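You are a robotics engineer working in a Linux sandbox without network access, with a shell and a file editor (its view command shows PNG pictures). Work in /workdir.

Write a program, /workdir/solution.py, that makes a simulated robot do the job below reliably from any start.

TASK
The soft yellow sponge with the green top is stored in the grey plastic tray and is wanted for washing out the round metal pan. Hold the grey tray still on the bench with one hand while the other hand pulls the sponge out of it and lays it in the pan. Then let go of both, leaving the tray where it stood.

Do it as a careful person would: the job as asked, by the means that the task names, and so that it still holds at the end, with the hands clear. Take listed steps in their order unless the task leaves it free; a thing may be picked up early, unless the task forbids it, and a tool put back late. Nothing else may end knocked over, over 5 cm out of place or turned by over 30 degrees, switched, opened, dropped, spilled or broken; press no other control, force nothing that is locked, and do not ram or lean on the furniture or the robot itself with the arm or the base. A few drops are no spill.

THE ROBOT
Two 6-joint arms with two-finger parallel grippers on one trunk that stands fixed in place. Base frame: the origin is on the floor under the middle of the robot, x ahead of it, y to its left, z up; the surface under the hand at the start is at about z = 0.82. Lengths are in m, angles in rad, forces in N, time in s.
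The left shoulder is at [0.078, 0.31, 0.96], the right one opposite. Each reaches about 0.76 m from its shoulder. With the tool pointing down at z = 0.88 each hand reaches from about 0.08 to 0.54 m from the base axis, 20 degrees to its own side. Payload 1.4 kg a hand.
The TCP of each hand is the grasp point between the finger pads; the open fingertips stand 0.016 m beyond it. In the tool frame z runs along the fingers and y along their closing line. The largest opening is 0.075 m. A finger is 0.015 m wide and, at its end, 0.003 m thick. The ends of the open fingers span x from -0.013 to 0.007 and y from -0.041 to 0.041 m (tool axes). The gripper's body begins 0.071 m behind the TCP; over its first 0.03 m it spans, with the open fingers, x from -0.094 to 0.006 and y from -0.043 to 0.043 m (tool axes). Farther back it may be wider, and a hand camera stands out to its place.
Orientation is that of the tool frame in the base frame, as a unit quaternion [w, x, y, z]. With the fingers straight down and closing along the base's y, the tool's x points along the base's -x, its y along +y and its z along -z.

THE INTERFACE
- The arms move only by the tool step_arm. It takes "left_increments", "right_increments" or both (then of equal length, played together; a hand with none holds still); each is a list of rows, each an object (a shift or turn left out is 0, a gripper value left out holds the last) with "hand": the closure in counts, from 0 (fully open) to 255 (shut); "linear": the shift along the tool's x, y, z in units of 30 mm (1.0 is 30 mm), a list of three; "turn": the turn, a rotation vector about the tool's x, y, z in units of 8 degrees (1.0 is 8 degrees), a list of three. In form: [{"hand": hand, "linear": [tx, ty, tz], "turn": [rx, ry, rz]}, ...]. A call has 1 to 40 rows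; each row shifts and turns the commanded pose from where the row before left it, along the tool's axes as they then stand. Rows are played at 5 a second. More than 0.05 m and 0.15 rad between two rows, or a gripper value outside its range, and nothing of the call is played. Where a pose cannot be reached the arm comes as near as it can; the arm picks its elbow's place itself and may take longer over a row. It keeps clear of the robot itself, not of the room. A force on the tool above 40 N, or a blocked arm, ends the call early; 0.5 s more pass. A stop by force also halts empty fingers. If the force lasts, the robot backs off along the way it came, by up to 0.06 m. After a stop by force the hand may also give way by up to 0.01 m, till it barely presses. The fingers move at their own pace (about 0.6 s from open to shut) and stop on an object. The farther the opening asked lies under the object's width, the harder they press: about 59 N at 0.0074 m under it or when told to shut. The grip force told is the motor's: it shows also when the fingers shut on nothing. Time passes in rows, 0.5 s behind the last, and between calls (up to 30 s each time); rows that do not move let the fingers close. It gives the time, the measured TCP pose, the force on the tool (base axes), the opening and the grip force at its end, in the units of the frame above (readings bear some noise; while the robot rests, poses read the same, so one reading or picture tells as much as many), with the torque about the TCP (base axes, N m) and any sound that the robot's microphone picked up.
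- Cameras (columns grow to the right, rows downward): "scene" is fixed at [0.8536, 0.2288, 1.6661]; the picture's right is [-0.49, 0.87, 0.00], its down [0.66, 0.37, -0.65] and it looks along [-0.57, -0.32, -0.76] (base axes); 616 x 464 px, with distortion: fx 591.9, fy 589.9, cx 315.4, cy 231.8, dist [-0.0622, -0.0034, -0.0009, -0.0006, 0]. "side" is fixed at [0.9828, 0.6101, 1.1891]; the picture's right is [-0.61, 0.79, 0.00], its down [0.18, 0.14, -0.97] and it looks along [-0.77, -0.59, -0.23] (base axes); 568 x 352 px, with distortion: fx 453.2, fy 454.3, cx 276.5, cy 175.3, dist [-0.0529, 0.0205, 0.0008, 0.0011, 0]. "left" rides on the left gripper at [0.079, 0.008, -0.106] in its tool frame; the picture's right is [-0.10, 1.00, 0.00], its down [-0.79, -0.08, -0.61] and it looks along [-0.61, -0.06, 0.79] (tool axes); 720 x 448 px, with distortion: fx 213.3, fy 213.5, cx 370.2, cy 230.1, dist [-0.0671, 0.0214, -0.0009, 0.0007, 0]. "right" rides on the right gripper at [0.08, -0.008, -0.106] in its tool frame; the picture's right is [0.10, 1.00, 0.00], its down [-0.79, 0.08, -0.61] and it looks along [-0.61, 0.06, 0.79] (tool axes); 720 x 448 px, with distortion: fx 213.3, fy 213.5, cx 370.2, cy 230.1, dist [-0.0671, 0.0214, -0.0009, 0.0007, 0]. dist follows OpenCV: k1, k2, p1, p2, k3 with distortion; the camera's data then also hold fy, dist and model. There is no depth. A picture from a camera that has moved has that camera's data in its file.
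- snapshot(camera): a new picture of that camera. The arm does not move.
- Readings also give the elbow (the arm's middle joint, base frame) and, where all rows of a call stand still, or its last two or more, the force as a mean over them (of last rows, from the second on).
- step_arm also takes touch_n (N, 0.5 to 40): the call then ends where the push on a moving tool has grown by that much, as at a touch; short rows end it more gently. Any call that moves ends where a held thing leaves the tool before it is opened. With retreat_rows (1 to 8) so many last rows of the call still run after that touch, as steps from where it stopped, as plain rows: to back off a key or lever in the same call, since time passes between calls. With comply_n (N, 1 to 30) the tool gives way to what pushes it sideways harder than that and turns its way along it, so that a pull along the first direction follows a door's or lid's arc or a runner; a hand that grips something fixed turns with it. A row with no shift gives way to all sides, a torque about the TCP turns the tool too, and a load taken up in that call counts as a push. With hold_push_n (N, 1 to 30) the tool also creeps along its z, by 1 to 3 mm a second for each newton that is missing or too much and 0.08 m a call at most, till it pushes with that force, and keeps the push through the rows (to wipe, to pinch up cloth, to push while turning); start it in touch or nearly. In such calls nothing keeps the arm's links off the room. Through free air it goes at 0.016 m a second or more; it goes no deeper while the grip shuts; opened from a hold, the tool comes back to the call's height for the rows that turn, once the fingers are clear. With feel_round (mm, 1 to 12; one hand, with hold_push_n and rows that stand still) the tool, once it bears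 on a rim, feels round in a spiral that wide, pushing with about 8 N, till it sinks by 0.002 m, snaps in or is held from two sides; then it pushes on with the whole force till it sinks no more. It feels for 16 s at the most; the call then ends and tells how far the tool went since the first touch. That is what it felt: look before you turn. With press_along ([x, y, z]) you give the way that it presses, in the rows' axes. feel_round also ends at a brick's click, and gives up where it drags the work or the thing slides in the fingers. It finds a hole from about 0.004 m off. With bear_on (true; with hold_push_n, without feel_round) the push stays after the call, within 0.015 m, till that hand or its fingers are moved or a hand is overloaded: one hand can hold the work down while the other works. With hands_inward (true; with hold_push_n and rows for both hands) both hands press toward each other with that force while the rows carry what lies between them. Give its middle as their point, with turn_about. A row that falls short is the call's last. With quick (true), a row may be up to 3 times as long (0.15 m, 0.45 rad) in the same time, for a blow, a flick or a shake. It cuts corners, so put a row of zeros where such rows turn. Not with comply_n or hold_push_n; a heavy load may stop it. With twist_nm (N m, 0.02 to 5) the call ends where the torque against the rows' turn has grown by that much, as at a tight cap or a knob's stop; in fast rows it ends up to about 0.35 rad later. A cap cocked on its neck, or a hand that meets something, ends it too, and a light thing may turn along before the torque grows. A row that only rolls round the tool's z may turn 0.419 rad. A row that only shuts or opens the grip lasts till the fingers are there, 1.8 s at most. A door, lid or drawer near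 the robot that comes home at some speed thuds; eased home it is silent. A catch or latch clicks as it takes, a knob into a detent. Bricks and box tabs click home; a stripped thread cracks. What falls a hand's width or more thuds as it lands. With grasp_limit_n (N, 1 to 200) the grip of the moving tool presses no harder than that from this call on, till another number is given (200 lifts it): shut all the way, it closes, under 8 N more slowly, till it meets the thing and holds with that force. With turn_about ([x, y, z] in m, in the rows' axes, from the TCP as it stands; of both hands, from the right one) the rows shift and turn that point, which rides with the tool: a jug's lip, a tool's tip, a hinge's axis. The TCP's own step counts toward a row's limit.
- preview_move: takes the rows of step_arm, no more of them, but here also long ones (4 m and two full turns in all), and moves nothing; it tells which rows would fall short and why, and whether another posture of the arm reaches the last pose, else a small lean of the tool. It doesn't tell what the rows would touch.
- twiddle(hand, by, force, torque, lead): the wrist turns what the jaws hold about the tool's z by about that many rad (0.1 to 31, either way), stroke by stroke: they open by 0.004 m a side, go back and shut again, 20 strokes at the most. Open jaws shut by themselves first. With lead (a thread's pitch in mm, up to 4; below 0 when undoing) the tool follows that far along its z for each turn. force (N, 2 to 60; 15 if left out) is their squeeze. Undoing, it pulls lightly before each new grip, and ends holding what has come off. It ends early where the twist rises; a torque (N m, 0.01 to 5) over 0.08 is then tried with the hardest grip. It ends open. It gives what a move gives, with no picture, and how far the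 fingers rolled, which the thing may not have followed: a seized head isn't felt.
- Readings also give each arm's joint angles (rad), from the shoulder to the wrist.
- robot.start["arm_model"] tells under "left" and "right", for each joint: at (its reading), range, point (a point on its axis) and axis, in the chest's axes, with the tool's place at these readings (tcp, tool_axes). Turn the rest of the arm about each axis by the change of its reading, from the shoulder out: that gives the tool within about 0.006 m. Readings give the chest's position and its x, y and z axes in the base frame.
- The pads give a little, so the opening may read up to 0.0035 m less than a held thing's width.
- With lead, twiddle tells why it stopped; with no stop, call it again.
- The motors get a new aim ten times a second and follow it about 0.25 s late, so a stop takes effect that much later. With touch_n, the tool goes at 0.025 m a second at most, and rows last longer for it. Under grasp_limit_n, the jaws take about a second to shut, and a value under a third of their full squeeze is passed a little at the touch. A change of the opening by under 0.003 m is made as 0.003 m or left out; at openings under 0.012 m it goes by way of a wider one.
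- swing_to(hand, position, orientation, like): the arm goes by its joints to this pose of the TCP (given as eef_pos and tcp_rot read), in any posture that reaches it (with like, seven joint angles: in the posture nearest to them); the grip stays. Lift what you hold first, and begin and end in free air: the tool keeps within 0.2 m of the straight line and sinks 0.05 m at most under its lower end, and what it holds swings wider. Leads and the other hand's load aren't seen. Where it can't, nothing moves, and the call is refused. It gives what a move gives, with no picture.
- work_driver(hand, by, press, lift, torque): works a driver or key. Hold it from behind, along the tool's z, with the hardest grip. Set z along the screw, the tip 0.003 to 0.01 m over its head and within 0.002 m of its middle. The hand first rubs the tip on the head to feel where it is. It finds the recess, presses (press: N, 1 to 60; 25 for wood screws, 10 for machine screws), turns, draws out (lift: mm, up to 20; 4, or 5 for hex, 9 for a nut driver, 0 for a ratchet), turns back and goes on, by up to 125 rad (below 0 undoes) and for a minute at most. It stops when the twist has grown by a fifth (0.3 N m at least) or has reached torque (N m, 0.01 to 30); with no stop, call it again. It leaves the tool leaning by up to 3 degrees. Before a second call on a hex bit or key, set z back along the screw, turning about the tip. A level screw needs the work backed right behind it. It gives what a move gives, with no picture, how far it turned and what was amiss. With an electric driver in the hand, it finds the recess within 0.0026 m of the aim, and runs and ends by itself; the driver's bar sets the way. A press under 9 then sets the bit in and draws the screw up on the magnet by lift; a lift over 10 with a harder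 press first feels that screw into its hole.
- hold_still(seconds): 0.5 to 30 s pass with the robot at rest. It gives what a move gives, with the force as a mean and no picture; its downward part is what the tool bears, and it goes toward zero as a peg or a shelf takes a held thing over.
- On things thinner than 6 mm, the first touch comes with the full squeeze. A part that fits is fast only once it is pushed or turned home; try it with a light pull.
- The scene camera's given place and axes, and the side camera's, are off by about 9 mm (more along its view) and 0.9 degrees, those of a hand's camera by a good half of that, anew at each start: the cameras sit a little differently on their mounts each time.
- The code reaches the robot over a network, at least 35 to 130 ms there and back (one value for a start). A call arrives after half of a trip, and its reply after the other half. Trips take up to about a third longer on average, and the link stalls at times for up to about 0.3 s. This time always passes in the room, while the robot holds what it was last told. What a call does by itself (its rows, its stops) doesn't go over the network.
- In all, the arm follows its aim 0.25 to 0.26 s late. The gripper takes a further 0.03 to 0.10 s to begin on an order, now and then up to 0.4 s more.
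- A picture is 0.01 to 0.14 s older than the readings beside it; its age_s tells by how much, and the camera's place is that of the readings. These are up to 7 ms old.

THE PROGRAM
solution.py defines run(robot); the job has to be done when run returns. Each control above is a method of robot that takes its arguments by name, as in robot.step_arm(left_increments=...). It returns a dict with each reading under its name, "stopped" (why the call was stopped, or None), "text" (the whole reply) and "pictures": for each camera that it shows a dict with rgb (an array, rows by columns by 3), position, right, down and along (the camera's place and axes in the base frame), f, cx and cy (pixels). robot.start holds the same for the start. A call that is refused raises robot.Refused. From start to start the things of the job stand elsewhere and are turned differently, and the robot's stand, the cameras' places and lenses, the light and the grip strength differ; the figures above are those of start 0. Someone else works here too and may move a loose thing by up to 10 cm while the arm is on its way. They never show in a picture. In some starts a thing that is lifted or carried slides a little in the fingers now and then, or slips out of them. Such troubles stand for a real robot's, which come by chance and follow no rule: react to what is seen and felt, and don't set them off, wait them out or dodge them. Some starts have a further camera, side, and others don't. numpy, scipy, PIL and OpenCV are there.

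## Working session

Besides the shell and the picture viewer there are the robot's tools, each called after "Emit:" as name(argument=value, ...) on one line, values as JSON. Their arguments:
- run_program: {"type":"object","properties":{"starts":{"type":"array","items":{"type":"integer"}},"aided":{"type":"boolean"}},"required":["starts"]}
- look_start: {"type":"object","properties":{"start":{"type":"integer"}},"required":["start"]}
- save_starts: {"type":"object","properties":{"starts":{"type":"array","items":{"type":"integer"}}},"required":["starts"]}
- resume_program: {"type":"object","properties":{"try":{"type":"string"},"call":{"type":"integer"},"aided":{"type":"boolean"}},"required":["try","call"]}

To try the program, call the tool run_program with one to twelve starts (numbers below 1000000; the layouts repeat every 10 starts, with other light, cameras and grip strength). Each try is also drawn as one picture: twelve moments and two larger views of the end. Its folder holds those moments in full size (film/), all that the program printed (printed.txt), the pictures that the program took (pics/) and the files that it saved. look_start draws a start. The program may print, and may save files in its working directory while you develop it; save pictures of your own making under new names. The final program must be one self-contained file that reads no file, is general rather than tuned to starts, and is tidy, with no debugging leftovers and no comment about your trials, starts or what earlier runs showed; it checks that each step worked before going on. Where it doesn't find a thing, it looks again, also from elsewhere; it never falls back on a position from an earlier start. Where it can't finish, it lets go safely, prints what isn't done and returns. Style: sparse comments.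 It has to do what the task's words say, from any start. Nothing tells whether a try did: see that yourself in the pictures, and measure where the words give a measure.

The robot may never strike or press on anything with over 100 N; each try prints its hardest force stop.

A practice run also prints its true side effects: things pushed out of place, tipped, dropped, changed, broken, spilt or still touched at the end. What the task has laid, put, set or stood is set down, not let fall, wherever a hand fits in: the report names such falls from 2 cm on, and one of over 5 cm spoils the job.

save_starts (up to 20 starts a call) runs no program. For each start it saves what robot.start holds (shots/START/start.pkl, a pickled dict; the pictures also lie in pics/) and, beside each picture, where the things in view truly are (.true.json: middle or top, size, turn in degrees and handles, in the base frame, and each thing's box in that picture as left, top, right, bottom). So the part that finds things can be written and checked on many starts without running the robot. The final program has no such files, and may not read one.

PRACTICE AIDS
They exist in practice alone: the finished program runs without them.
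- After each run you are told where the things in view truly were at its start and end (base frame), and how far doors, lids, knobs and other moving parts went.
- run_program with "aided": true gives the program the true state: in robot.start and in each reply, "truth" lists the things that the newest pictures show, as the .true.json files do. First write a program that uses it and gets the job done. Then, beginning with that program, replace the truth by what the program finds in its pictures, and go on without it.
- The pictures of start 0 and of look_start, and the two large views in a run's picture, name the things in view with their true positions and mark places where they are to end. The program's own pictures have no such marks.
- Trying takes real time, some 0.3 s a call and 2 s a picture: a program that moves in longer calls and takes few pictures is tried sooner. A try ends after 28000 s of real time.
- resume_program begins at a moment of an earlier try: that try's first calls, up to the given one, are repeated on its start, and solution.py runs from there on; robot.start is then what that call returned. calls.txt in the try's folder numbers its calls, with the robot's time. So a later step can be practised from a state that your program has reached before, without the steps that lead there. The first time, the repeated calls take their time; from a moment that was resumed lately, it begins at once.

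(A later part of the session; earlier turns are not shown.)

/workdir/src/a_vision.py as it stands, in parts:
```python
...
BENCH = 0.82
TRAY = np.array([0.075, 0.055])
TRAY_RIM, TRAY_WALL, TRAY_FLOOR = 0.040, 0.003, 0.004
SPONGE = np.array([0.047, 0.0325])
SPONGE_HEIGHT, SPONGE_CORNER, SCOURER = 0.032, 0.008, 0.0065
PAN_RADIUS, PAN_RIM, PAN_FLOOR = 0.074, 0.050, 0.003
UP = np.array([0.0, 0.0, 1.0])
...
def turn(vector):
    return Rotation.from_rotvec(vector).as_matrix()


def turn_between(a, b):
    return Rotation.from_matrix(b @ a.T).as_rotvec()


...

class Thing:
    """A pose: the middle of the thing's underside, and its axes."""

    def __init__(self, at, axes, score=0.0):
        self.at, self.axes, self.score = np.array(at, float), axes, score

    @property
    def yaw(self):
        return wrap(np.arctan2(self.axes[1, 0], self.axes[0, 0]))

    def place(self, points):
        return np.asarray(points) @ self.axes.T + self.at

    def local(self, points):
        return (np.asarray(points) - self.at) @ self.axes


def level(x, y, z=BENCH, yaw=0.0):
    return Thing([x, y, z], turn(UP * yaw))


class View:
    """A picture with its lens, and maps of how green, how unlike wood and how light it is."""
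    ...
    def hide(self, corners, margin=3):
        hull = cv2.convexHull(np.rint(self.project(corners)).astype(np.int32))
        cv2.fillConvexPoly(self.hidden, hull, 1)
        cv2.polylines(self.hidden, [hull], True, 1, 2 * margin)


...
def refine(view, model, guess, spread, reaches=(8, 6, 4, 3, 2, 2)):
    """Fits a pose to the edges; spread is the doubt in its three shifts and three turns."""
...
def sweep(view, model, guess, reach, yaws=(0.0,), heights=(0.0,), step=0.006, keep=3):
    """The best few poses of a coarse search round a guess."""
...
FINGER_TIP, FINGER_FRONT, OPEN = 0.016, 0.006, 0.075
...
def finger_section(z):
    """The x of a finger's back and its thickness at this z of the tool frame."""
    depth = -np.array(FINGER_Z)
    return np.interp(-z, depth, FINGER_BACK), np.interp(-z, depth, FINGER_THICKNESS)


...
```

```bash
cd /workdir; cat tmp/kin.py; echo ------; cat tmp/search.py; echo ------; cat tmp/search2.py; echo -----; cat solution.py
```

```text
import numpy as np,pickle
from scipy.spatial.transform import Rotation as Rot
class Arm:
    def __init__(s,start,side):
        m=start['arm_model'][side]
        k=[i for i,a in enumerate(m['axis']) if np.linalg.norm(a)>0.5]
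        s.k=k
        C=np.array(start['chest axes']).T; c=np.array(start['chest position'])
        s.at=np.array(m['at'])[k]; s.rng=np.array(m['range'])[k]
        s.pt=np.array(m['point'])[k]@C.T+c; s.ax=np.array(m['axis'])[k]@C.T
        s.ax/=np.linalg.norm(s.ax,axis=1)[:,None]
        s.tcp=C@np.array(m['tcp'])+c; s.R=Rot.from_matrix(C@np.array(m['tool_axes']).T).as_matrix()
    def fk(s,q):
        R=np.eye(3);t=np.zeros(3);P=[];A=[]
        for i in range(6):
            P.append(R@s.pt[i]+t);A.append(R@s.ax[i])
            Ri=Rot.from_rotvec(s.ax[i]*(q[i]-s.at[i])).as_matrix()
            t=t+R@(s.pt[i]-Ri@s.pt[i]);R=R@Ri
        return R@s.tcp+t,R@s.R,np.array(P),np.array(A)
    def ik(s,p,R,q=None):
        q=s.at.copy() if q is None else q.copy()
        for it in range(60):
            pp,RR,P,A=s.fk(q)
            e=np.r_[p-pp,0.2*Rot.from_matrix(R@RR.T).as_rotvec()]
            if np.linalg.norm(e)<2e-4:break
            J=np.vstack([np.cross(A,pp-P).T,0.2*A.T])
            d=J.T@np.linalg.solve(J@J.T+1e-4*np.eye(6),e)
            q=np.clip(q+d*min(1,0.4/np.abs(d).max()),s.rng[:,0],s.rng[:,1])
        return q,np.linalg.norm(e)
DOWN=np.diag([-1.,1,-1])
def ori(yaw,tilt,roll=0):
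    return Rot.from_euler('ZXY',[yaw,roll,-tilt],degrees=True).as_matrix()@DOWN
if __name__=='__main__':
    for i in range(10):
        s=pickle.load(open(f'shots/{i}/start.pkl','rb')); print(s['chest position'],s['chest axes'][0],s['arm_model']['left']['point'][0], s['pictures']['left']['f'],s['pictures']['left']['cx'],s['pictures']['left']['rgb'].shape)
    Rr=Arm(s,'right');L=Arm(s,'left')
    np.set_printoptions(precision=2,suppress=True)
    for xy in [(0.452,0.07),(0.392,0.12),(0.43,0.103),(0.384,0.02),(0.45,0.17),(0.40,0.22)]:
        print(xy)
        for b in (10,20,30,40):
          for roll in (0,10):
            out=[]
            for z in (0.843,0.91):
                q,e=Rr.ik(np.array([xy[0]-0.01,xy[1],z]),ori(0,b,roll)); out.append((q,round(e,4)))
            print('  ',b,roll,*out[0],*out[1])
------
import sys;sys.path.insert(0,'tmp')
from kin import *
from scipy.spatial import cKDTree as KD
import itertools
def box(x,y,z,h=0.008):
    g=[np.linspace(a,b,max(2,int(np.ceil((b-a)/h))+1)) for a,b in (x,y,z)]
    G=np.stack(np.meshgrid(*g,indexing='ij'),-1);m=np.ones(G.shape[:3],bool);m[1:-1,1:-1,1:-1]=False
    return G[m]
def cyl(a,b,r,h=0.01):
    a=np.array(a,float);b=np.array(b,float);d=b-a;L=np.linalg.norm(d);d/=L;u=np.cross(d,[.3,.5,.81]);u/=np.linalg.norm(u);v=np.cross(d,u)
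    t=np.linspace(0,2*np.pi,max(5,int(2*np.pi*r/h)),endpoint=False);c=np.outer(np.cos(t),u)+np.outer(np.sin(t),v)
    return np.vstack([a+d*s+r*c for s in np.linspace(0,L,int(L/h)+2)]+[a+.5*r*c,b+.5*r*c])
def hand(w,side):
    P=[]
    for z in np.arange(0.016,-0.058,-0.006):
        xb=np.interp(-z,[-0.016,0,0.022,0.037,0.047],[-0.008,-0.021,-0.042,-0.064,-0.096])
        t=np.interp(-z,[-0.016,0,0.02,0.035,0.05],[0.003,0.006,0.012,0.021,0.026])
        for x in np.linspace(xb,0.006,int((0.006-xb)/0.007)+2):
            for s in(1,-1):
                for y in (0,t/2,t):P.append([x,s*(w/2+y),z])
    F=np.array(P);cy=0.008 if side=='left' else -0.008
    B=np.vstack([box((-.096,.006),(-.043,.043),(-.08,-.057)),cyl((-.044,0,-.08),(-.044,0,-.2),.03),box((-.096,-.07),(-.016,.016),(-.105,-.08)),cyl((-.015,0,-.125),(.075,cy,-.125),.006),box((.07,.1),(cy-.012,cy+.012),(-.138,-.106))])
    return F,B
def links(A,q):
    p,R,P,ax=A.fk(q)
    w=p+R@np.array([-0.044,0,-0.166]);d=P[4]-w;d/=np.linalg.norm(d)
    return np.vstack([cyl(w+d*.03,w+d*.095,.033),cyl(P[3]-ax[3]*.04,P[3]+ax[3]*.04,.033),cyl(P[3],P[2],.03,0.02)])
s=pickle.load(open('shots/9/start.pkl','rb'));RA=Arm(s,'right');LA=Arm(s,'left')
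def tray(x0,y0):
    W={'far':box((.072,.075),(-.055,.055),(.82,.86),.004),'near':box((-.075,-.072),(-.055,.055),(.82,.86),.004),'left':box((-.075,.075),(.052,.055),(.82,.86),.004),'right':box((-.075,.075),(-.055,-.052),(.82,.86),.004)}
    return {k:v+[x0,y0,0] for k,v in W.items()},box((-.045,.045),(-.03,.03),(.824,.856),.005)+[x0,y0,0]
ang=np.linspace(0,2*np.pi,120);PAN=KD(np.vstack([np.c_[r*np.cos(ang),r*np.sin(ang),0*ang+z] for r,z in[(.073,.87),(.071,.855),(.069,.84)]]))
if __name__=='__main__':
  for x0,y0 in [(0.452,0.07),(0.384,0.02),(0.392,0.12)]:
    W,S=tray(x0,y0);Rs=[];Ls=[]
    for o,b,roll in itertools.product((-.025,-.015,0,.015,.025),(20,28,35,42,50),(0,10)):
        p=np.array([x0+o,y0,.846]);R=ori(0,b,roll);q,e=RA.ik(p,R);q2,e2=RA.ik(p+[-.01,-.01,.06],R)
        if max(e,e2)>1e-3 or q2[2]<0.5:continue
        F,B=hand(.075,'right');H=np.vstack([F,B])@R.T+p
        if H[:,2].min()<0.824:continue
        pan=PAN.query(np.vstack(hand(.066,'right'))@R.T+[o*.7,0,.846])[0].min()
        Rs.append(((o,b,roll,round(pan,3)),np.vstack([H,links(RA,q)])))
    for wall,ts,yaws in (('far',(0,.02,.035),(-90,90)),('near',(0,.02,.035),(-90,90)),('left',(-.058,-.04,.04,.058),(0,180))):
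        for t,yaw,a in itertools.product(ts,yaws,(-30,-15,0,15,30,42,52)):
            p=np.array({'far':[x0+.0735,y0+t,.852],'near':[x0-.0735,y0+t,.852],'left':[x0+t,y0+.0535,.852]}[wall]);R=ori(yaw,a)
            q,e=LA.ik(p,R)
            if e>1e-3:continue
            F,B=hand(.003,'left');H=np.vstack([F,B])@R.T+p
            own=KD(np.vstack([v for k,v in W.items() if k!=wall]+[S])).query(H)[0].min()
            if own<0.005 or H[:,2].min()<0.83:continue
            Ls.append(((wall,t,yaw,a,round(own,3),round(q[5],2)),KD(np.vstack([H,links(LA,q)]))))
    res=[(T.query(P,distance_upper_bound=0.06)[0].min(),l,r) for l,T in Ls for r,P in Rs]
    print(x0,y0,len(Ls),len(Rs))
    for wall in('far','near','left'):
        for pm in (0.004,0.012):
            for d,l,r in sorted([z for z in res if z[1][0]==wall and z[2][3]>pm],key=lambda z:-z[0])[:3]:print('  ',round(d,3),*l,'|',*r)
------
import sys;sys.path.insert(0,'tmp')
from search import *
for x0,y0 in [(0.452,0.07),(0.384,0.02),(0.392,0.12)]:
    W,S=tray(x0,y0);Rs=[];Ls=[];TW=KD(np.vstack(list(W.values())))
    for o,b,roll,yw in itertools.product((-.02,-.01,.01,.02),(10,18,26,34,42),(0,7,14),(0,)):
        R=ori(yw,b,roll);F,B=hand(.075,'right');H=np.vstack([F,B])@R.T
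        p=np.array([x0+o,y0,.830-H[:,2].min()]);H=H+p;q,e=RA.ik(p,R);q2,e2=RA.ik(p+[-.01,-.02,.055],R)
        if max(e,e2)>1e-3 or q2[2]<0.45:continue
        pan=PAN.query(np.vstack(hand(.066,'right'))@R.T+[o*.8,0,p[2]])[0].min()
        Rs.append(((o,b,roll,yw,round(TW.query(H)[0].min(),3),round(pan,3)),np.vstack([H,links(RA,q)])))
    for wall,ts,yaws in (('far',(-.02,0,.02,.035),(-90,90)),('near',(0,.02,.035),(-90,90)),('left',(-.06,-.05,-.04,.04,.058),(0,180))):
        for t,yaw,a in itertools.product(ts,yaws,(-30,-15,0,15,30,42,52,60)):
            R=ori(yaw,a);F,B=hand(.003,'left');H=np.vstack([F,B])@R.T
            p=np.array({'far':[x0+.0735,y0+t,0],'near':[x0-.0735,y0+t,0],'left':[x0+t,y0+.0535,0]}[wall]);p[2]=0.843-(F@R.T)[:,2].min();H=H+p
            q,e=LA.ik(p,R)
            if e>1e-3:continue
            own=KD(np.vstack([v for k,v in W.items() if k!=wall]+[S])).query(H)[0].min()
            if own<0.005 or H[H[:,0]>0.27,2].min()<0.83:continue
            Ls.append(((wall,t,yaw,a,round(own,3),round(q[5],2)),KD(np.vstack([H,links(LA,q)]))))
    res=[(T.query(P,distance_upper_bound=0.06)[0].min(),l,r) for l,T in Ls for r,P in Rs]
    print(x0,y0,len(Ls),len(Rs))
    for wall in('far','near','left'):
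        for rm in (7,14):
            for d,l,r in sorted([z for z in res if z[1][0]==wall and z[2][2]==rm and z[2][5]>0.004],key=lambda z:-z[0])[:3]:print('  ',round(d,3),*l,'|',*r)
-----
import numpy as np,pickle
from scipy.spatial.transform import Rotation as Rot
DOWN=np.diag([-1.,1,-1])
def ori(yaw,tilt,roll=0):
    return Rot.from_euler('ZXY',[yaw,roll,-tilt],degrees=True).as_matrix()@DOWN
def pose(r,s):
    w,x,y,z=r[s+'_tcp_rot']; return np.array(r[s+'_eef_pos']),Rot.from_quat([x,y,z,w]).as_matrix()
def rows(p0,R0,p1,R1,step=0.03,turn=0.12,hand=None):
    rv=Rot.from_matrix(R0.T@R1).as_rotvec()
    n=int(max(1,np.ceil(np.linalg.norm(p1-p0)/step),np.ceil(np.linalg.norm(rv)/turn)))
    out=[];R=R0
    for i in range(n):
        d={'linear':(R.T@(p1-p0)/n/0.03).tolist(),'turn':(np.degrees(rv)/n/8).tolist()}
        if hand is not None:d['hand']=hand
        out.append(d);R=R@Rot.from_rotvec(rv/n).as_matrix()
    return out
def run(robot):
    st={'r':robot.start};log=[];cmd={s:pose(robot.start,s) for s in('left','right')}
    T={t['name']:np.array(t['centre']) for t in robot.start['truth']}
    def go(s,p,R,hand=None,still=2):
        p=np.array(p)
        r=st['r']=robot.step_arm(**{s+'_increments':rows(*cmd[s],p,R,hand=hand)+[{}]*still});cmd[s]=(p,R)
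        if r['stopped'] or 'short' in r['text']:print(r['stopped'],[l[:150] for l in r['text'].split('\n') if 'short' in l])
    def snap(tag,cam):
        x=robot.snapshot(camera=cam);log.append(dict(tag=tag,cam=cam,cmd=dict(cmd),pic=x['pictures'][cam],truth=x['truth'],r={k:v for k,v in st['r'].items() if k not in('pictures','truth')}))
        for t in x['truth']:
            if t['name'] in('parts tray','sponge','soil pan'):
                if t['name'] in T and np.linalg.norm(T[t['name']]-t['centre'])>0.003:print('MOVED',t['name'],T[t['name']],t['centre'],t.get('yaw'),st['r']['clock'])
                T[t['name']]=np.array(t['centre'])
    def tr(d):return np.r_[T['parts tray'][:2],0]+d
    snap('start','left');snap('start','right');snap('start','scene')
    for d,a in [([-.045,.0535,.99],20),([-.045,.0535,.95],35),([-.045,.0535,.93],50),([-.045,.065,.93],50),([-.045,.04,.93],50),([-.03,.0535,.93],50),([-.045,.0535,.95],50)]:
        go('left',tr(d),ori(0,a));snap('L','left')
    go('left',tr([-0.08,0.22,0.98]),ori(0,30));snap('L','left');snap('x','scene')
    for d,b in [([-.02,-.08,.98],30),([0,0,.95],35),([0,0,.93],35),([0,-.015,.93],35),([0,.01,.93],35),([-.02,0,.93],35),([0,0,.93],28),([0,-.03,.95],28)]:
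        go('right',tr(d),ori(3,b,7));snap('R','right')
    P=np.r_[T['soil pan'][:2],0]
    go('right',P+[0,0.08,0.95],ori(3,28,7));snap('P','right');snap('x','scene')
    go('right',P+[0.01,0,0.93],ori(3,28,7));snap('P','right');snap('x','scene')
    pickle.dump(log,open('log.pkl','wb'))
```

View /workdir/start0/pics/000_scene.png

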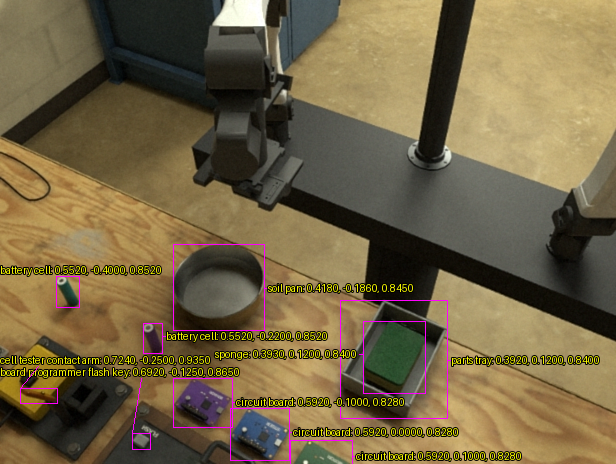

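```bash
cd /workdir; cat tmp/t1.py tmp/t2.py tmp/t4.py tmp/t8.py tmp/mont.py tmp/cam.py; ls runs/004_start0 runs/004_start0/pics; python -c "
import pickle
s=pickle.load(open('shots/0/start.pkl','rb'));print(s.keys());print(s['arm_model']['left']);print(s['text'][:1500])
import json;print(json.dumps(json.load(open('shots/0/pics/000_scene.true.json')))[:1500])"; nproc
```

```text
import pickle,sys,json,time;sys.path[:0]=['tmp','src']
from a_vision import *
from mont import mont
def draw(im,v,t,model,col,S=1):
    if t is None:return
    for u in v.project(t.place(model(t.local(v.eye))[0])): cv2.circle(im,tuple(np.rint((u+.5)*S-.5).astype(int)),1,col,-1)
FLAT=[.01,.01,0,0,0,.1]
if __name__=='__main__':
  np.set_printoptions(precision=1,suppress=True,linewidth=200)
  ims=[]
  for i in range(20):
    s=pickle.load(open(f'shots/{i}/start.pkl','rb'));T={o['name']:np.array(o['centre']) for o in json.load(open(f'shots/{i}/pics/000_scene.true.json'))['things']}
    t0=time.time();v=View(s['pictures']['scene'])
    c=[refine(v,sponge_model,p,FLAT) for p in green_patches(v,.824)]
    c.sort(key=lambda t:-t.score*greenness(v,t));sp=c[0]
    tr=sorted([refine(v,tray_model,g,FLAT,(4,3,2,2)) for g in sweep(v,tray_model,level(*sp.at[:2]),0.036,np.radians(np.arange(-90,90,6)))],key=lambda t:-t.score)
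    pa=sorted([refine(v,pan_model,g,FLAT,(4,3,2,2)) for g in sweep(v,pan_model,level(0.4,0),0.5,keep=5)],key=lambda t:-t.score)
    print(i,[(round(t.score,2),round(greenness(v,t),2)) for t in c[:2]].__repr__().replace('np.float64',''),(sp.at-T['sponge'])[:2]*1000,'%.1f'%np.degrees(sp.yaw),'| %.2f %.2f'%(tr[0].score,tr[1].score),(tr[0].at-T['parts tray'])[:2]*1000,'%.1f'%np.degrees(tr[0].yaw),'| %.2f %.2f'%(pa[0].score,pa[1].score),(pa[0].at-T['soil pan'])[:2]*1000,'%.1fs'%(time.time()-t0))
from t1 import *
from cam import pose
np.set_printoptions(precision=1,suppress=True,linewidth=200)
def hide_fingers(v,p,R,w):
    for s in(1,-1):
        P=np.array([[x,s*(w/2+y),z] for x,z,t in[(.008,.018,.004),(-.01,.018,.004),(.008,-.05,.027),(-.096,-.05,.027)] for y in(0,t)])
        v.hide(P@R.T+p,6)
    v.hide(np.array(list(itertools.product((-.096,.008),(-.045,.045),(-.057,-.1))))@R.T+p,6)
FREE=[.02,.02,.02,.08,.08,.1]
if __name__=='__main__':
  ims=[]
  for run in sys.argv[1:]:
    for e in pickle.load(open(run+'/log.pkl','rb')):
        if e['cam']=='scene' or e['tag'] in('start','Rlow'):continue
        v=View(e['pic']);p,R=pose(e['r'],e['cam']);hide_fingers(v,p,R,e['r'][e['cam']+'_grip_width'])
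        T={o['name']:np.array(o['centre']) for o in e['truth']}
        im=cv2.resize(e['pic']['rgb'][...,::-1],None,fx=2,fy=2,interpolation=cv2.INTER_CUBIC)
        if e['tag'][0]=='P':
            c=sorted([refine(v,pan_model,g,FREE) for g in sweep(v,pan_model,level(*T['soil pan'][:2]),0.048,heights=(-.024,-.012,0,.012,.024))],key=lambda t:-t.score);t=c[0]
            draw(im,v,t,pan_model,(0,0,255),2);print(e['tag'],'%.2f'%t.score,(t.at-np.r_[T['soil pan'][:2],.82])*1000,np.degrees(Rotation.from_matrix(t.axes).as_rotvec()))
        else:
            c=sorted([refine(v,tray_model,g,FREE) for g in sweep(v,tray_model,level(*T['parts tray'][:2]),0.048,(-.1,0,.1),heights=(-.024,-.012,0,.012,.024))],key=lambda t:-t.score);t=c[0]
            sp=refine(v,sponge_model,Thing(t.place([0,0,.004]),t.axes),[.01,.01,0.002,0,0,.1])
            draw(im,v,t,tray_model,(0,0,255),2);draw(im,v,sp,sponge_model,(255,0,255),2)
            print(e['tag'],'%.2f'%t.score,(t.at-np.r_[T['parts tray'][:2],.82])*1000,np.degrees(Rotation.from_matrix(t.axes).as_rotvec()),'%.2f'%sp.score,t.local(sp.at)*1000)
        u=v.project(t.at+[0,0,.03]).astype(int)*2;x,y=max(0,u[0]-280),max(0,u[1]-220)
        ims.append(im[y:y+440,x:x+560])
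  cv2.imwrite('tmp/m1.png',mont(ims[:9],3,560,440))
from t2 import *
from kin import Arm
s0=pickle.load(open('shots/0/start.pkl','rb'))
out=[]
for run in sys.argv[1:]:
    print(run)
    for e in pickle.load(open(run+'/log.pkl','rb')):
        if e['cam']=='scene' or e['tag'] in('start',):continue
        v=View(e['pic']);p,R=pose(e['r'],e['cam']);hide_fingers(v,p,R,e['r'][e['cam']+'_grip_width'])
        T={o['name']:np.array(o['centre']) for o in e['truth']}
        m,n,ys=(pan_model,'soil pan',(0,)) if e['tag']=='P' else (tray_model,'parts tray',(-.1,0,.1))
        c=sorted([refine(v,m,g,FREE) for g in sweep(v,m,level(*T[n][:2]),0.06,ys,heights=np.arange(-.036,.04,.012))],key=lambda t:-t.score);t=c[0]
        W=level(*T[n][:2]);pt=W.place(t.local(p));Rt=t.axes.T@R
        A=Arm(s0,e['cam']);q=np.array(e['r'][e['cam']+'_joint angles'])[A.k];pp,RR,P,AX=A.fk(q)
        J=np.vstack([np.cross(AX,pp-P).T,AX.T]);d=np.r_[pt-p,turn_between(R,Rt)]
        cp,cR=e['cmd'][e['cam']]
        print(e['tag'],'%.2f'%t.score,'true-read',d[:3]*1000,np.degrees(d[3:]),'dq',np.degrees(np.linalg.solve(J,d)),'read-cmd',(p-cp)*1000,'q3 %.2f'%q[2])
        out.append((run,e['cam'],e['tag'],q,J,d,t.score))
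pickle.dump(out,open('tmp/err.pkl','wb'))
from t2 import *
ims=[]
for i in (8,13,17):
    s=pickle.load(open(f'shots/{i}/start.pkl','rb'));T={o['name']:np.array(o['centre']) for o in json.load(open(f'shots/{i}/pics/000_scene.true.json'))['things']}
    v=View(s['pictures']['scene'])
    for sp in (FLAT,[.01,.01,.02,0,0,.1]):
        t=max([refine(v,tray_model,g,sp,(4,3,2,2)) for g in sweep(v,tray_model,level(*T['parts tray'][:2]),0.03)],key=lambda t:t.score);print(t.score,t.at*1000)
    u=v.project(t.at+[0,0,.02]).astype(int);S=3
    for im in (v.rgb[...,::-1].astype(np.uint8),cv2.cvtColor(np.clip(v.cues[1]*180,0,255).astype(np.uint8),8)):
        im=cv2.resize(im,None,fx=S,fy=S,interpolation=cv2.INTER_CUBIC);draw(im,v,t,tray_model,(0,0,255),S);ims.append(im[(u[1]-65)*S:(u[1]+65)*S,(u[0]-75)*S:(u[0]+75)*S])
cv2.imwrite('tmp/m1.png',mont(ims[::2]+ims[1::2],3,450,390))
import pickle,cv2,numpy as np,sys
def mont(ims,cols,w,h):
    rows=(len(ims)+cols-1)//cols
    M=np.zeros((rows*h,cols*w,3),np.uint8)
    for i,im in enumerate(ims):
        s=min(w/im.shape[1],h/im.shape[0]); r=cv2.resize(im,None,fx=s,fy=s,interpolation=cv2.INTER_AREA if s<1 else cv2.INTER_CUBIC)
        M[(i//cols)*h:(i//cols)*h+r.shape[0],(i%cols)*w:(i%cols)*w+r.shape[1]]=r[:h,:w]
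    return M
if __name__=='__main__':
    ims=[]
    for i in range(20):
        s=pickle.load(open(f'shots/{i}/start.pkl','rb'))
        im=s['pictures']['scene']['rgb'][...,::-1].copy()
        cv2.putText(im,str(i),(10,40),0,1.2,(0,0,255),2)
        ims.append(im)
    cv2.imwrite('tmp/m1.png',mont(ims[:9],3,616,464))
    cv2.imwrite('tmp/m2.png',mont(ims[9:18],3,616,464))
import numpy as np,cv2
from scipy.spatial.transform import Rotation as Rot
def pose(r,s):
    w,x,y,z=r[s+'_tcp_rot']; return np.array(r[s+'_eef_pos']),Rot.from_quat([x,y,z,w]).as_matrix()
def proj(c,P):
    R=np.array([c['right'],c['down'],c['along']]);X=(np.atleast_2d(P)-np.array(c['position']))@R.T
    x,y=X[:,0]/X[:,2],X[:,1]/X[:,2];k1,k2,p1,p2,k3=c['dist'];r=x*x+y*y;g=1+k1*r+k2*r*r+k3*r**3
    return np.c_[c['f']*(x*g+2*p1*x*y+p2*(r+2*x*x))+c['cx'],c['fy']*(y*g+p1*(r+2*y*y)+2*p2*x*y)+c['cy']]
runs/004_start0:
calls.txt
film
film.png
log.pkl
pics
printed.txt
solution.py

runs/004_start0/pics:
000_left.json
000_left.png
000_right.json
000_right.png
000_scene.json
000_scene.png
000_side.json
000_side.png
001_left.json
001_left.png
002_right.json
002_right.png
003_scene.json
003_scene.png
005_left.json
005_left.png
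007_left.json
007_left.png
010_left.json
010_left.png
012_left.json
012_left.png
014_left.json
014_left.png
016_left.json
016_left.png
019_left.json
019_left.png
021_left.json
021_left.png
022_scene.json
022_scene.png
024_right.json
024_right.png
026_right.json
026_right.png
029_right.json
029_right.png
031_right.json
031_right.png
033_right.json
033_right.png
035_right.json
035_right.png
038_right.json
038_right.png
040_right.json
040_right.png
042_right.json
042_right.png
043_scene.json
043_scene.png
045_right.json
045_right.png
046_scene.json
046_scene.png
dict_keys(['stopped', 'text', 'clock', 'left_eef_pos', 'left_tcp_rot', 'left_contact_force', 'left_moment', 'left_grip_width', 'left_grip_force', 'left_joint angles', 'left_elbow', 'right_eef_pos', 'right_tcp_rot', 'right_contact_force', 'right_moment', 'right_grip_width', 'right_grip_force', 'right_joint angles', 'right_elbow', 'chest position', 'chest axes', 'pictures', 'arm_model'])
{'at': [-0.50667, 0.09564, 0.0, 1.58947, 1.45142, 1.58109, -0.5037], 'range': [[-2.58309, 3.01942], [-1.53589, 2.05949], [0.0, 0.0], [0.03491, 3.05433], [-1.53589, 1.53589], [0.03491, 3.10669], [-2.05949, 2.05949]], 'point': [[0.06, 0.3, -0.0409], [0.0775, 0.3097, 0.0], [0.0775, 0.3097, 0.0], [0.0996, 0.3219, 0.2628], [0.3184, 0.4433, 0.2945], [0.3532, 0.4627, 0.2206], [0.3187, 0.444, 0.1852]], 'axis': [[0.0, 0.0, -1.0], [-0.4852, 0.8744, 0.0], [0.0, 0.0, 0.0], [-0.4852, 0.8744, 0.0], [-0.4852, 0.8744, 0.0], [0.8744, 0.4852, 0.005], [0.0007, -0.0115, 0.9999]], 'slides': [False, False, False, False, False, False, False], 'tcp': [0.2746, 0.4453, 0.0542], 'tool_axes': [[-1.0, -0.0029, 0.0006], [-0.0029, 0.9999, 0.0115], [-0.0007, 0.0115, -0.9999]]}
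clock: 0.0
left_eef_pos: [0.2748, 0.4452, 1.0141]
left_tcp_rot: [0.0, -0.002, 1.0, 0.006]
left_contact_force: [-0.4, 0.0, -0.2]
left_moment: [0.05, 0.04, -0.01]
left_grip_width: 0.075
left_grip_force: 0.1
left_joint angles: [-0.506, 0.096, 0.0, 1.59, 1.452, 1.581, -0.504]
left_elbow: [0.1, 0.322, 1.2229]
right_eef_pos: [0.3039, -0.1469, 1.0197]
right_tcp_rot: [0.011, 0.001, 1.0, 0.003]
right_contact_force: [1.6, 1.1, -0.1]
right_moment: [-0.03, 0.0, -0.02]
right_grip_width: 0.075
right_grip_force: 0.0
right_joint angles: [0.492, 0.197, 0.0, 1.445, 1.475, 1.578, 0.492]
right_elbow: [0.123, -0.266, 1.2191]
chest position: [-0.0001, -0.0, 0.9599]
chest axes: [[1.0, -0.0002, 0.0], [0.0002, 1.0, 0.0], [0.0, 0.0, 1.0]]
{"time_s": 0.0, "things": [{"name": "parts tray", "centre": [0.392, 0.12, 0.84], "size": [0.15, 0.11, 0.04], "yaw": 0.0, "tilt": 0, "foot_top_z": [0.82, 0.86], "box": [340, 300, 447, 418]}, {"name": "sponge", "centre": [0.393, 0.12, 0.84], "corners": [[0.437, 0.089, 0.853], [0.438, 0.149, 0.853], [0.348, 0.15, 0.827], [0.347, 0.09, 0.827]], "top_z": 0.856, "box": [363, 321, 425, 393]}, {"name": "soil pan", "centre": [0.418, -0.186, 0.845], "size": [0.15, 0.146, 0.05], "yaw": -18.0, "tilt": 0, "foot_top_z": [0.82, 0.87], "box": [173, 244, 264, 330]}, {"name": "battery cell", "centre": [0.552, -0.22, 0.852], "size": [0.018, 0.018, 0.065], "yaw": -70.0, "tilt": 0, "foot_top_z": [0.82, 0.885], "box": [143, 323, 162, 353]}, {"name": "circuit board", "centre": [0.592, -0.1, 0.828], "size": [0.07, 0.05, 0.016], "yaw": -89.0, "tilt": 0, "foot_top_z": [0.82, 0.836], "box": [173, 378, 232, 427]}, {"name": "red servo horn", "centre": [0.593, 0.346, 0.863], "moves": "turns", "axis": [0.0, 0.0, 1.0], "pivot": [0.589, 0.35, 0.86], "now": 50.0, "shut_open": [-80.0, 80.0]}, {"name":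 "servo", "centre": [0.59, 0.36, 0.838], "size": [0.054, 0.02, 0.037], "yaw": -96.0, "tilt": 0, "foot_top_z": [0.82, 0.857]}, {"name": "circuit board", "centre": [0.592, 0.0, 0.828], "size": [0.07, 0.05, 0.016], "yaw": -90.0, "tilt": 0, "foot_top_z": [0.82, 0.836], "box": [230, 408, 289, 460]}, {"name": "battery cell", "centre": [0.552, -0.4, 0.852], "size": [0.018, 0.018, 0.065], "yaw": -70.0, "tilt": 0, "foot_to
2
```

```bash
cd /workdir; python - <<'E'
import re
s=open('src/a_vision.py').read()
s=s.replace('from scipy.spatial.transform import Rotation','from scipy.spatial import cKDTree\nfrom scipy.spatial.transform import Rotation')
old=s[s.index('class Thing:'):s.index('def level(')]
new='''class Pose:
    """A place and axes: of a hand its TCP, of a thing the middle of its underside."""

    def __init__(self, at, axes, score=0.0):
        self.at, self.axes, self.score = np.array(at, float), axes, score

    @property
    def yaw(self):
        return np.arctan2(self.axes[1, 0], self.axes[0, 0])

    def place(self, points):
        return np.asarray(points) @ self.axes.T + self.at

    def local(self, points):
        return (np.asarray(points) - self.at) @ self.axes

    def carry(self, other):
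        return Pose(self.place(other.at), self.axes @ other.axes)

    def relative(self, other):
        return Pose(self.local(other.at), self.axes.T @ other.axes)

    def moved(self, shift, rotation=(0, 0, 0)):
        return Pose(self.at + shift, turn(rotation) @ self.axes)

    def way_to(self, other):
        return other.at - self.at, turn_between(self.axes, other.axes)


'''
s=s.replace(old,new).replace('Thing(','Pose(')
open('src/a_vision.py','w').write(s)
E
cat > src/b_robot.py <<'E'


def tool(heading, tilt, roll=0.0):
    """Tool axes with the fingers down, then swung ahead by tilt and to the left by roll (degrees)."""
    return Rotation.from_euler("ZXY", [heading, *np.radians([roll, -tilt])]).as_matrix() @ np.diag([-1.0, 1, -1])


def block(*spans):
    axes = (np.linspace(a, b, int((b - a) / 0.009) + 2) for a, b in spans)
    grid = np.stack(np.meshgrid(*axes, indexing="ij"), -1)
    shell = np.ones(grid.shape[:3], bool)
    shell[1:-1, 1:-1, 1:-1] = False
    return grid[shell]


def tube(a, b, radius):
    u, v = np.linalg.svd([np.subtract(b, a)])[2][1:]
    ring = radius * np.array([np.cos(t) * u + np.sin(t) * v for t in np.arange(14) * np.pi / 7])
    return np.vstack([ring + middle for middle in np.linspace(a, b, int(np.linalg.norm(np.subtract(b, a)) / 0.012) + 2)])


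def finger(opening, side):
    slices = []
    for z in np.linspace(FINGER_TIP, -0.056, 13):
        back, thickness = finger_section(z)
        slices += [[x, side * (opening / 2 + y), z]
                   for x in np.linspace(back, FINGER_FRONT, int(-back / 0.008) + 2) for y in (0, thickness)]
    return np.array(slices)


def fingers(opening):
    return np.vstack([finger(opening, 1), finger(opening, -1)])


WRIST = np.array([-0.044, 0.0, -0.166])
PLATE = block((-0.096, 0.006), (-0.043, 0.043), (-0.080, -0.057))
BODY = [PLATE, block((-0.096, -0.070), (-0.016, 0.016), (-0.105, -0.080)),
        tube((-0.044, 0, -0.080), (-0.044, 0, -0.200), 0.030),
        tube((-0.015, 0, -0.125), (0.075, 0, -0.125), 0.008)]


class Arm:
    """The kinematics of one arm, in the frame of its readings."""

    def __init__(self, start, side):
        model = start["arm_model"][side]
        chest = Pose(start["chest position"], np.array(start["chest axes"]).T)
        self.used = np.linalg.norm(model["axis"], axis=1) > 0.5
        self.home, self.range, points, axes = (np.array(model[k])[self.used] for k in ("at", "range", "point", "axis"))
        self.points, self.axes = chest.place(points), axes @ chest.axes.T
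        self.axes /= np.linalg.norm(self.axes, axis=1, keepdims=True)
        self.tcp = Pose(chest.place(model["tcp"]),
                        Rotation.from_matrix(chest.axes @ np.array(model["tool_axes"]).T).as_matrix())

    def chain(self, joints):
        link, points, axes = Pose(np.zeros(3), np.eye(3)), [], []
        for point, axis, swing in zip(self.points, self.axes, turn(self.axes * (joints - self.home)[:, None])):
            points.append(link.place(point))
            axes.append(link.axes @ axis)
            link = link.carry(Pose(point - swing @ point, swing))
        return link.carry(self.tcp), np.array(points), np.array(axes)

    def solve(self, goal, joints, margin=0.0):
        """The joint angles that come nearest to a pose, and by how much they miss it."""
        for _ in range(25):
            pose, points, axes = self.chain(joints)
            shift, rotation = pose.way_to(goal)
            miss = np.r_[shift, 0.2 * rotation]
            if np.linalg.norm(miss) < 5e-5:
                break
            slopes = np.vstack([np.cross(axes, pose.at - points).T, 0.2 * axes.T])
            step = slopes.T @ np.linalg.solve(slopes @ slopes.T + 1e-4 * np.eye(6), miss)
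            joints = np.clip(joints + step * min(1, 0.5 / np.abs(step).max()), *(self.range + [margin, -margin]).T)
        return joints, np.linalg.norm(miss)

    def links(self, joints):
        pose, points, axes = self.chain(joints)
        wrist = pose.place(WRIST)
        outward = (points[4] - wrist) / np.linalg.norm(points[4] - wrist)
        return np.vstack([tube(wrist + 0.03 * outward, wrist + 0.095 * outward, 0.033),
                          tube(points[3] - 0.04 * axes[3], points[3] + 0.04 * axes[3], 0.033),
                          tube(points[3], points[2], 0.03)])


class Setback(Exception):
    """A step did not work; it may be tried again."""


class Hand:
    """Moves one hand. Its poses are the readings, corrected by what its camera has seen."""

    LAG = np.array([3, 12, 8.5, 6.5, 6.5, 4]) * 1e-3

    def __init__(self, robot, side, state):
        self.robot, self.side, self.state = robot, side, state
        self.sign = 1 if side == "left" else -1
        self.arm = Arm(robot.start, side)
        self.shift, self.lean = np.zeros(3), np.eye(3)
        self.aim, self.sense = self.reading, np.zeros(6)
        camera = block((0.070, 0.100), (-0.012, 0.012), (-0.138, -0.106)) + [0, 0.008 * self.sign, 0]
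        self.body = BODY + [camera]
        self.mount_camera(View(robot.start["pictures"][side]))

    def mount_camera(self, view):
        """Finds where the camera really sits on the hand, from its picture of the open fingers."""
        hand = self.reading
        guesses = sweep(view, fingers_model, hand, 0.018, heights=np.arange(-6, 7) * 0.003, step=0.003, keep=4)
        fit = best(refine(view, fingers_model, guess, [0.004] * 3 + [0.007] * 3, (4, 3, 2, 2)) for guess in guesses)
        self.camera = (fit if fit.score > 0.5 else hand).relative(Pose(view.eye, view.axes.T))

    @property
    def reading(self):
        w, x, y, z = self.state[self.side + "_tcp_rot"]
        return Pose(self.state[self.side + "_eef_pos"], Rotation.from_quat([x, y, z, w]).as_matrix())

    @property
    def pose(self):
        reading = self.reading
        return Pose(reading.at + self.shift, self.lean @ reading.axes)

    @property
    def joints(self):
        return np.array(self.state[self.side + "_joint angles"])[self.arm.used]

    @property
    def opening(self):
        return self.state[self.side + "_grip_width"]

    def as_read(self, pose):
        return Pose(pose.at - self.shift, self.lean.T @ pose.axes)

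    def correct(self, seen, true):
        """Corrects the hand's pose so that a thing seen at one pose stands at the other."""
        pose, reading = true.carry(seen.relative(self.pose)), self.reading
        self.shift, self.lean = pose.at - reading.at, pose.axes @ reading.axes.T

    def posture(self, pose):
        """Joint angles for a pose, or None if it is near the end of the arm's reach."""
        joints, miss = self.arm.solve(self.as_read(pose), self.arm.home, margin=0.06)
        return joints if miss < 0.001 and joints[2] > 0.5 else None

    def shape(self, opening):
        return np.vstack([fingers(opening)] + self.body)

    def links(self, joints):
        reading = self.arm.chain(joints)[0]
        return Pose(reading.at + self.shift, self.lean @ reading.axes).place(reading.local(self.arm.links(joints)))

    def hide_in(self, view, own):
        parts = [finger(self.opening, 1), finger(self.opening, -1)] + ([PLATE] if own else self.body)
        for part in parts:
            view.hide(self.pose.place(part), 4 if own else 8)

    def view(self):
        view = View(self.robot.snapshot(camera=self.side)["pictures"][self.side])
        camera = self.pose.carry(self.camera)
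        view.eye, view.axes = camera.at, camera.axes.T
        self.hide_in(view, own=True)
        return view

    def play(self, rows, **options):
        for first in range(0, len(rows), 40):
            self.state.update(self.robot.step_arm(**{self.side + "_increments": rows[first:first + 40]}, **options))
            if self.state["stopped"]:
                self.aim, self.sense = self.reading, np.zeros(6)
                raise Setback(f"the {self.side} hand was stopped: {self.state['stopped']}")

    def grip(self, opening, force=200):
        self.play([{"hand": int(round(255 * (1 - opening / OPEN)))}] + [{}] * (7 if force < 200 else 1),
                  grasp_limit_n=force)

    def move(self, *goals, pace=0.022):
        """Goes straight from pose to pose; each joint's aim leads it by what its friction holds it back."""
        joints = self.joints
        pose = self.reading
        joints = self.arm.solve(pose, joints)[0]
        bias = self.arm.solve(self.aim, joints)[0] - joints - self.sense * self.LAG
        rows, turned = [], joints
        for goal in map(self.as_read, goals):
            shift, rotation = pose.way_to(goal)
            count = int(max(np.linalg.norm(shift) / pace, np.linalg.norm(rotation) / (4 * pace))) + 1
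            for part in np.arange(1, count + 1) / count:
                joints = self.arm.solve(pose.moved(part * shift, part * rotation), joints)[0]
                moving = np.abs(joints - turned) > 0.0015
                self.sense = np.where(moving, np.sign(joints - turned), self.sense)
                turned = np.where(moving, joints, turned)
                rows += self.rows_to(self.arm.chain(joints + bias + self.sense * self.LAG)[0])
            pose = goal
        self.play(rows + [{}] * 2)

    def rows_to(self, aim):
        shift, rotation = self.aim.way_to(aim)
        count = int(max(np.linalg.norm(shift) / 0.045, np.linalg.norm(rotation) / 0.14)) + 1
        rows = []
        for _ in range(count):
            rows.append({"linear": (shift @ self.aim.axes / count / 0.03).tolist(),
                         "turn": (np.degrees(rotation) @ self.aim.axes / count / 8).tolist()})
            self.aim = self.aim.moved(shift / count, rotation / count)
        return rows

    def miss(self, goal):
        shift, rotation = self.pose.way_to(goal)
        return max(np.linalg.norm(shift), 0.1 * np.linalg.norm(rotation))

    def settle(self, goal, tolerance=0.0015):
        for _ in range(3):
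            if self.miss(goal) > tolerance:
                self.move(goal, pace=0.01)
E
cat >> src/a_vision.py <<'E'


def best(poses):
    return max(poses, key=lambda pose: pose.score, default=Pose(np.zeros(3), np.eye(3)))
E
cat > src/c_job.py <<'E'


def slab_gap(points, middle, half):
    over = np.abs(points - middle) - half
    return np.min(np.linalg.norm(np.maximum(over, 0), axis=1) + np.minimum(over.max(axis=1), 0))


WALL_NORMALS = np.array([[1.0, 0, 0], [0, 1, 0], [-1, 0, 0], [0, -1, 0]])
WALL_LINE = np.r_[TRAY - TRAY_WALL / 2, 0]


def tray_gap(points, tray, but=None):
    local = tray.local(points)
    return min(slab_gap(local, normal * WALL_LINE + UP * TRAY_RIM / 2,
                        (1 - np.abs(normal)) * WALL_LINE + [TRAY_WALL / 2, TRAY_WALL / 2, TRAY_RIM / 2])
               for wall, normal in enumerate(WALL_NORMALS) if wall != but)


def sponge_gap(points, sponge):
    return slab_gap(sponge.local(points), UP * SPONGE_HEIGHT / 2, np.r_[SPONGE, SPONGE_HEIGHT / 2])


def pan_gap(points, pan):
    x, y, z = (points - pan.at).T
    wall = np.interp(z, [0, PAN_RIM], [PAN_RADIUS - 0.006, PAN_RADIUS - 0.001])
    return np.min(np.hypot(np.hypot(x, y) - wall, np.maximum(z - PAN_RIM, 0))) - 0.001


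def tips_at(x, y, z, axes, opening):
    """The pose over a point at which the lowest fingertip is at height z."""
    return Pose([x, y, z - (fingers(opening) @ axes.T)[:, 2].min()], axes)


PINCH_OPENING, PINCH_DEPTH, PINCH_FORCE = 0.021, 0.017, 12
GRASP_HEIGHT, GRASP_FORCE, RELEASE_OPENING = 0.008, 7, 0.070
HOVER = 0.055


class Option:
    """A hand's pose for a step, the shift from it to where it hovers, and the room it takes up."""

    def __init__(self, pose, rise, cloud, merit):
        self.pose, self.rise, self.cloud, self.merit = pose, rise, cloud, merit


def reachable(hand, pose, rise, opening, merit):
    postures = [hand.posture(pose.moved(part * rise)) for part in (0, 1)]
    if any(joints is None for joints in postures):
        return []
    return [Option(pose, rise, np.vstack([pose.place(hand.shape(opening)), hand.links(postures[0])]), merit)]


def pinches(hand, tray, sponge, pan):
    """Ways to take the tray by one of its walls."""
    options, shape = [], hand.shape(PINCH_OPENING)
    for (wall, normal), way, spot, tilt in itertools.product(enumerate(WALL_NORMALS), (1, -1), (-1, 0, 1),
                                                             (-10, 15, 30, 45, 55)):
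        along = way * np.cross(UP, normal)
        point = tray.place(normal * WALL_LINE + spot * along * (WALL_LINE - 0.028))
        axes = tool(np.arctan2(*(tray.axes @ along)[1::-1]), tilt)
        pose = tips_at(*point[:2], BENCH + TRAY_RIM - PINCH_DEPTH, axes, PINCH_OPENING)
        points = pose.place(shape)
        gap = min(tray_gap(points, tray, but=wall), sponge_gap(points, sponge) + 0.004,
                  pan_gap(points, pan) - 0.01, points[:, 2].min() - BENCH - 0.008)
        if gap > 0.003:
            options += reachable(hand, pose, HOVER * UP, TRAY_WALL, min(gap, 0.008))
    return options


def grasps(hand, tray, sponge, pan):
    """Ways to take the sponge across its width that leave room to lay it in the pan."""
    options, shape = [], hand.shape(OPEN)
    for way, offset, tilt in itertools.product((0, np.pi), (-0.015, -0.005, 0.005, 0.015), (5, 15, 22, 29, 36)):
        laid = tips_at(offset, 0, GRASP_HEIGHT + 0.004, tool(0, tilt), OPEN)
        room = pan_gap(laid.place(hand.shape(RELEASE_OPENING)), level(0.003, 0, 0))
        for roll, slant in itertools.product((0, -7 * hand.sign), (0, 0.35)):
            local = tips_at(offset, 0, GRASP_HEIGHT, tool(0, tilt, roll), OPEN)
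            frame = sponge.carry(level(0, 0, 0, way))
            pose = frame.carry(local)
            rise = frame.axes @ [slant, -np.tan(np.radians(roll)), 1] * HOVER
            points = pose.place(shape)
            gap = min(tray_gap(points, tray), pan_gap(points, pan))
            if gap > 0.002 and room > 0.003:
                merit = min(gap, 0.008) + min(room, 0.012) - 0.1 * abs(offset) - 0.0002 * abs(roll) - 0.004 * slant
                options += reachable(hand, pose, rise, OPEN, merit)
    return options


def pair_up(holds, takes):
    """The pinch and the grasp that keep the two hands farthest apart."""
    pairs = []
    for hold in holds:
        tree = cKDTree(hold.cloud)
        for take in takes:
            swept = np.vstack([take.cloud + part * take.rise for part in (0, 0.5, 1)])
            gap = min(tree.query(swept, distance_upper_bound=0.03)[0].min(), 0.03)
            if gap > 0.006:
                pairs.append((gap + hold.merit + take.merit, gap, hold, take))
    if not pairs:
        raise Setback("the hands cannot both get at the tray")
    return max(pairs, key=lambda pair: pair[0])[1:]
E
cat > tmp/p1.py <<'E'
import pickle,json,time,sys
exec(''.join(open(f'src/{n}.py').read() for n in('a_vision','b_robot','c_job')))
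np.set_printoptions(precision=1,suppress=True,linewidth=200)
class Rb:pass
def desc(o,t):
    l=t.relative(o.pose);e=Rotation.from_matrix(l.axes@np.diag([-1.,1,-1])).as_euler('ZXY',degrees=True)
    return f'{l.at*1000} {e} rise{o.rise*1000} m{o.merit*1000:.1f}'
for i in range(10):
    s=pickle.load(open(f'shots/{i}/start.pkl','rb'));T={o['name']:np.array(o['centre']) for o in json.load(open(f'shots/{i}/pics/000_scene.true.json'))['things']}
    rb=Rb();rb.start=s;t0=time.time();L=Hand(rb,'left',s);R=Hand(rb,'right',s);t1=time.time()
    tray=level(*T['parts tray'][:2]);sp=tray.moved(UP*.004);pan=level(*T['soil pan'][:2])
    H=pinches(L,tray,sp,pan);G=grasps(R,tray,sp,pan);t2=time.time();gap,h,g=pair_up(H,G)
    print(i,tray.at[:2]*1000,pan.at[:2]*1000,len(H),len(G),'%.1f'%(gap*1000),desc(h,tray),'|',desc(g,tray),'%.1f %.1f %.1f'%(t1-t0,t2-t1,time.time()-t2))
E
python tmp/p1.py
```

```text
0 [392. 120.] [ 418. -186.] 62 39 11.9 [-45.5  53.5  37.1] [ -0.   0. -55.] rise[ 0.  0. 55.] m7.3 | [15.   0.  33.9] [ -0.   7. -22.] rise[ 0.  -6.8 55. ] m13.3 0.1 2.4 6.4
1 [452.  70.] [ 432. -317.] 49 40 11.9 [-45.5  53.5  37.1] [ -0.   0. -55.] rise[ 0.  0. 55.] m7.3 | [15.   0.  33.9] [ -0.   7. -22.] rise[ 0.  -6.8 55. ] m13.3 0.1 2.3 4.5
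2 [397.  70.] [ 400. -136.] 56 64 19.1 [-73.5  25.5  37.1] [-90.   0. -55.] rise[ 0.  0. 55.] m7.3 | [ 5.   0.  33.3] [ 0.  7. -5.] rise[ 0.  -6.8 55. ] m10.8 0.1 2.0 8.3
3 [430. 103.] [ 401. -177.] 57 33 10.8 [-73.5  25.5  37.1] [-90.   0. -55.] rise[ 0.  0. 55.] m7.3 | [15.   0.  33.7] [ -0.   7. -29.] rise[19.2 -6.8 55. ] m10.8 0.1 2.0 4.2
4 [384.  20.] [ 442. -183.] 51 79 19.1 [-73.5  25.5  37.1] [-90.   0. -55.] rise[ 0.  0. 55.] m7.3 | [ 5.   0.  33.3] [ 0.  7. -5.] rise[ 0.  -6.8 55. ] m10.8 0.1 1.7 8.1
5 [377. 120.] [ 393. -180.] 62 48 16.9 [-73.5  25.5  37.1] [-90.   0. -55.] rise[ 0.  0. 55.] m7.3 | [15.   0.  33.8] [  0.   7. -15.] rise[ 0.  -6.8 55. ] m12.2 0.1 1.8 6.2
6 [431.  70.] [ 436. -210.] 54 49 14.7 [-45.5  53.5  37.1] [ -0.   0. -55.] rise[ 0.  0. 55.] m7.3 | [15.   0.  33.9] [ -0.   7. -22.] rise[19.2 -6.8 55. ] m11.9 0.1 1.9 5.4
7 [405.  20.] [ 421. -223.] 49 76 19.1 [-73.5  25.5  37.1] [-90.   0. -55.] rise[ 0.  0. 55.] m7.3 | [ 5.   0.  33.3] [ 0.  7. -5.] rise[ 0.  -6.8 55. ] m10.8 0.1 1.7 7.0
8 [377.  70.] [ 417. -278.] 56 71 19.1 [-73.5  25.5  37.1] [-90.   0. -55.] rise[ 0.  0. 55.] m7.3 | [ 5.   0.  33.3] [ 0.  7. -5.] rise[ 0.  -6.8 55. ] m10.8 0.1 1.6 8.1
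9 [425.  70.] [ 439. -245.] 55 53 16.9 [-73.5  25.5  37.1] [-90.   0. -55.] rise[ 0.  0. 55.] m7.3 | [15.   0.  33.8] [  0.   7. -15.] rise[ 0.  -6.8 55. ] m12.2 0.1 1.8 5.8
```

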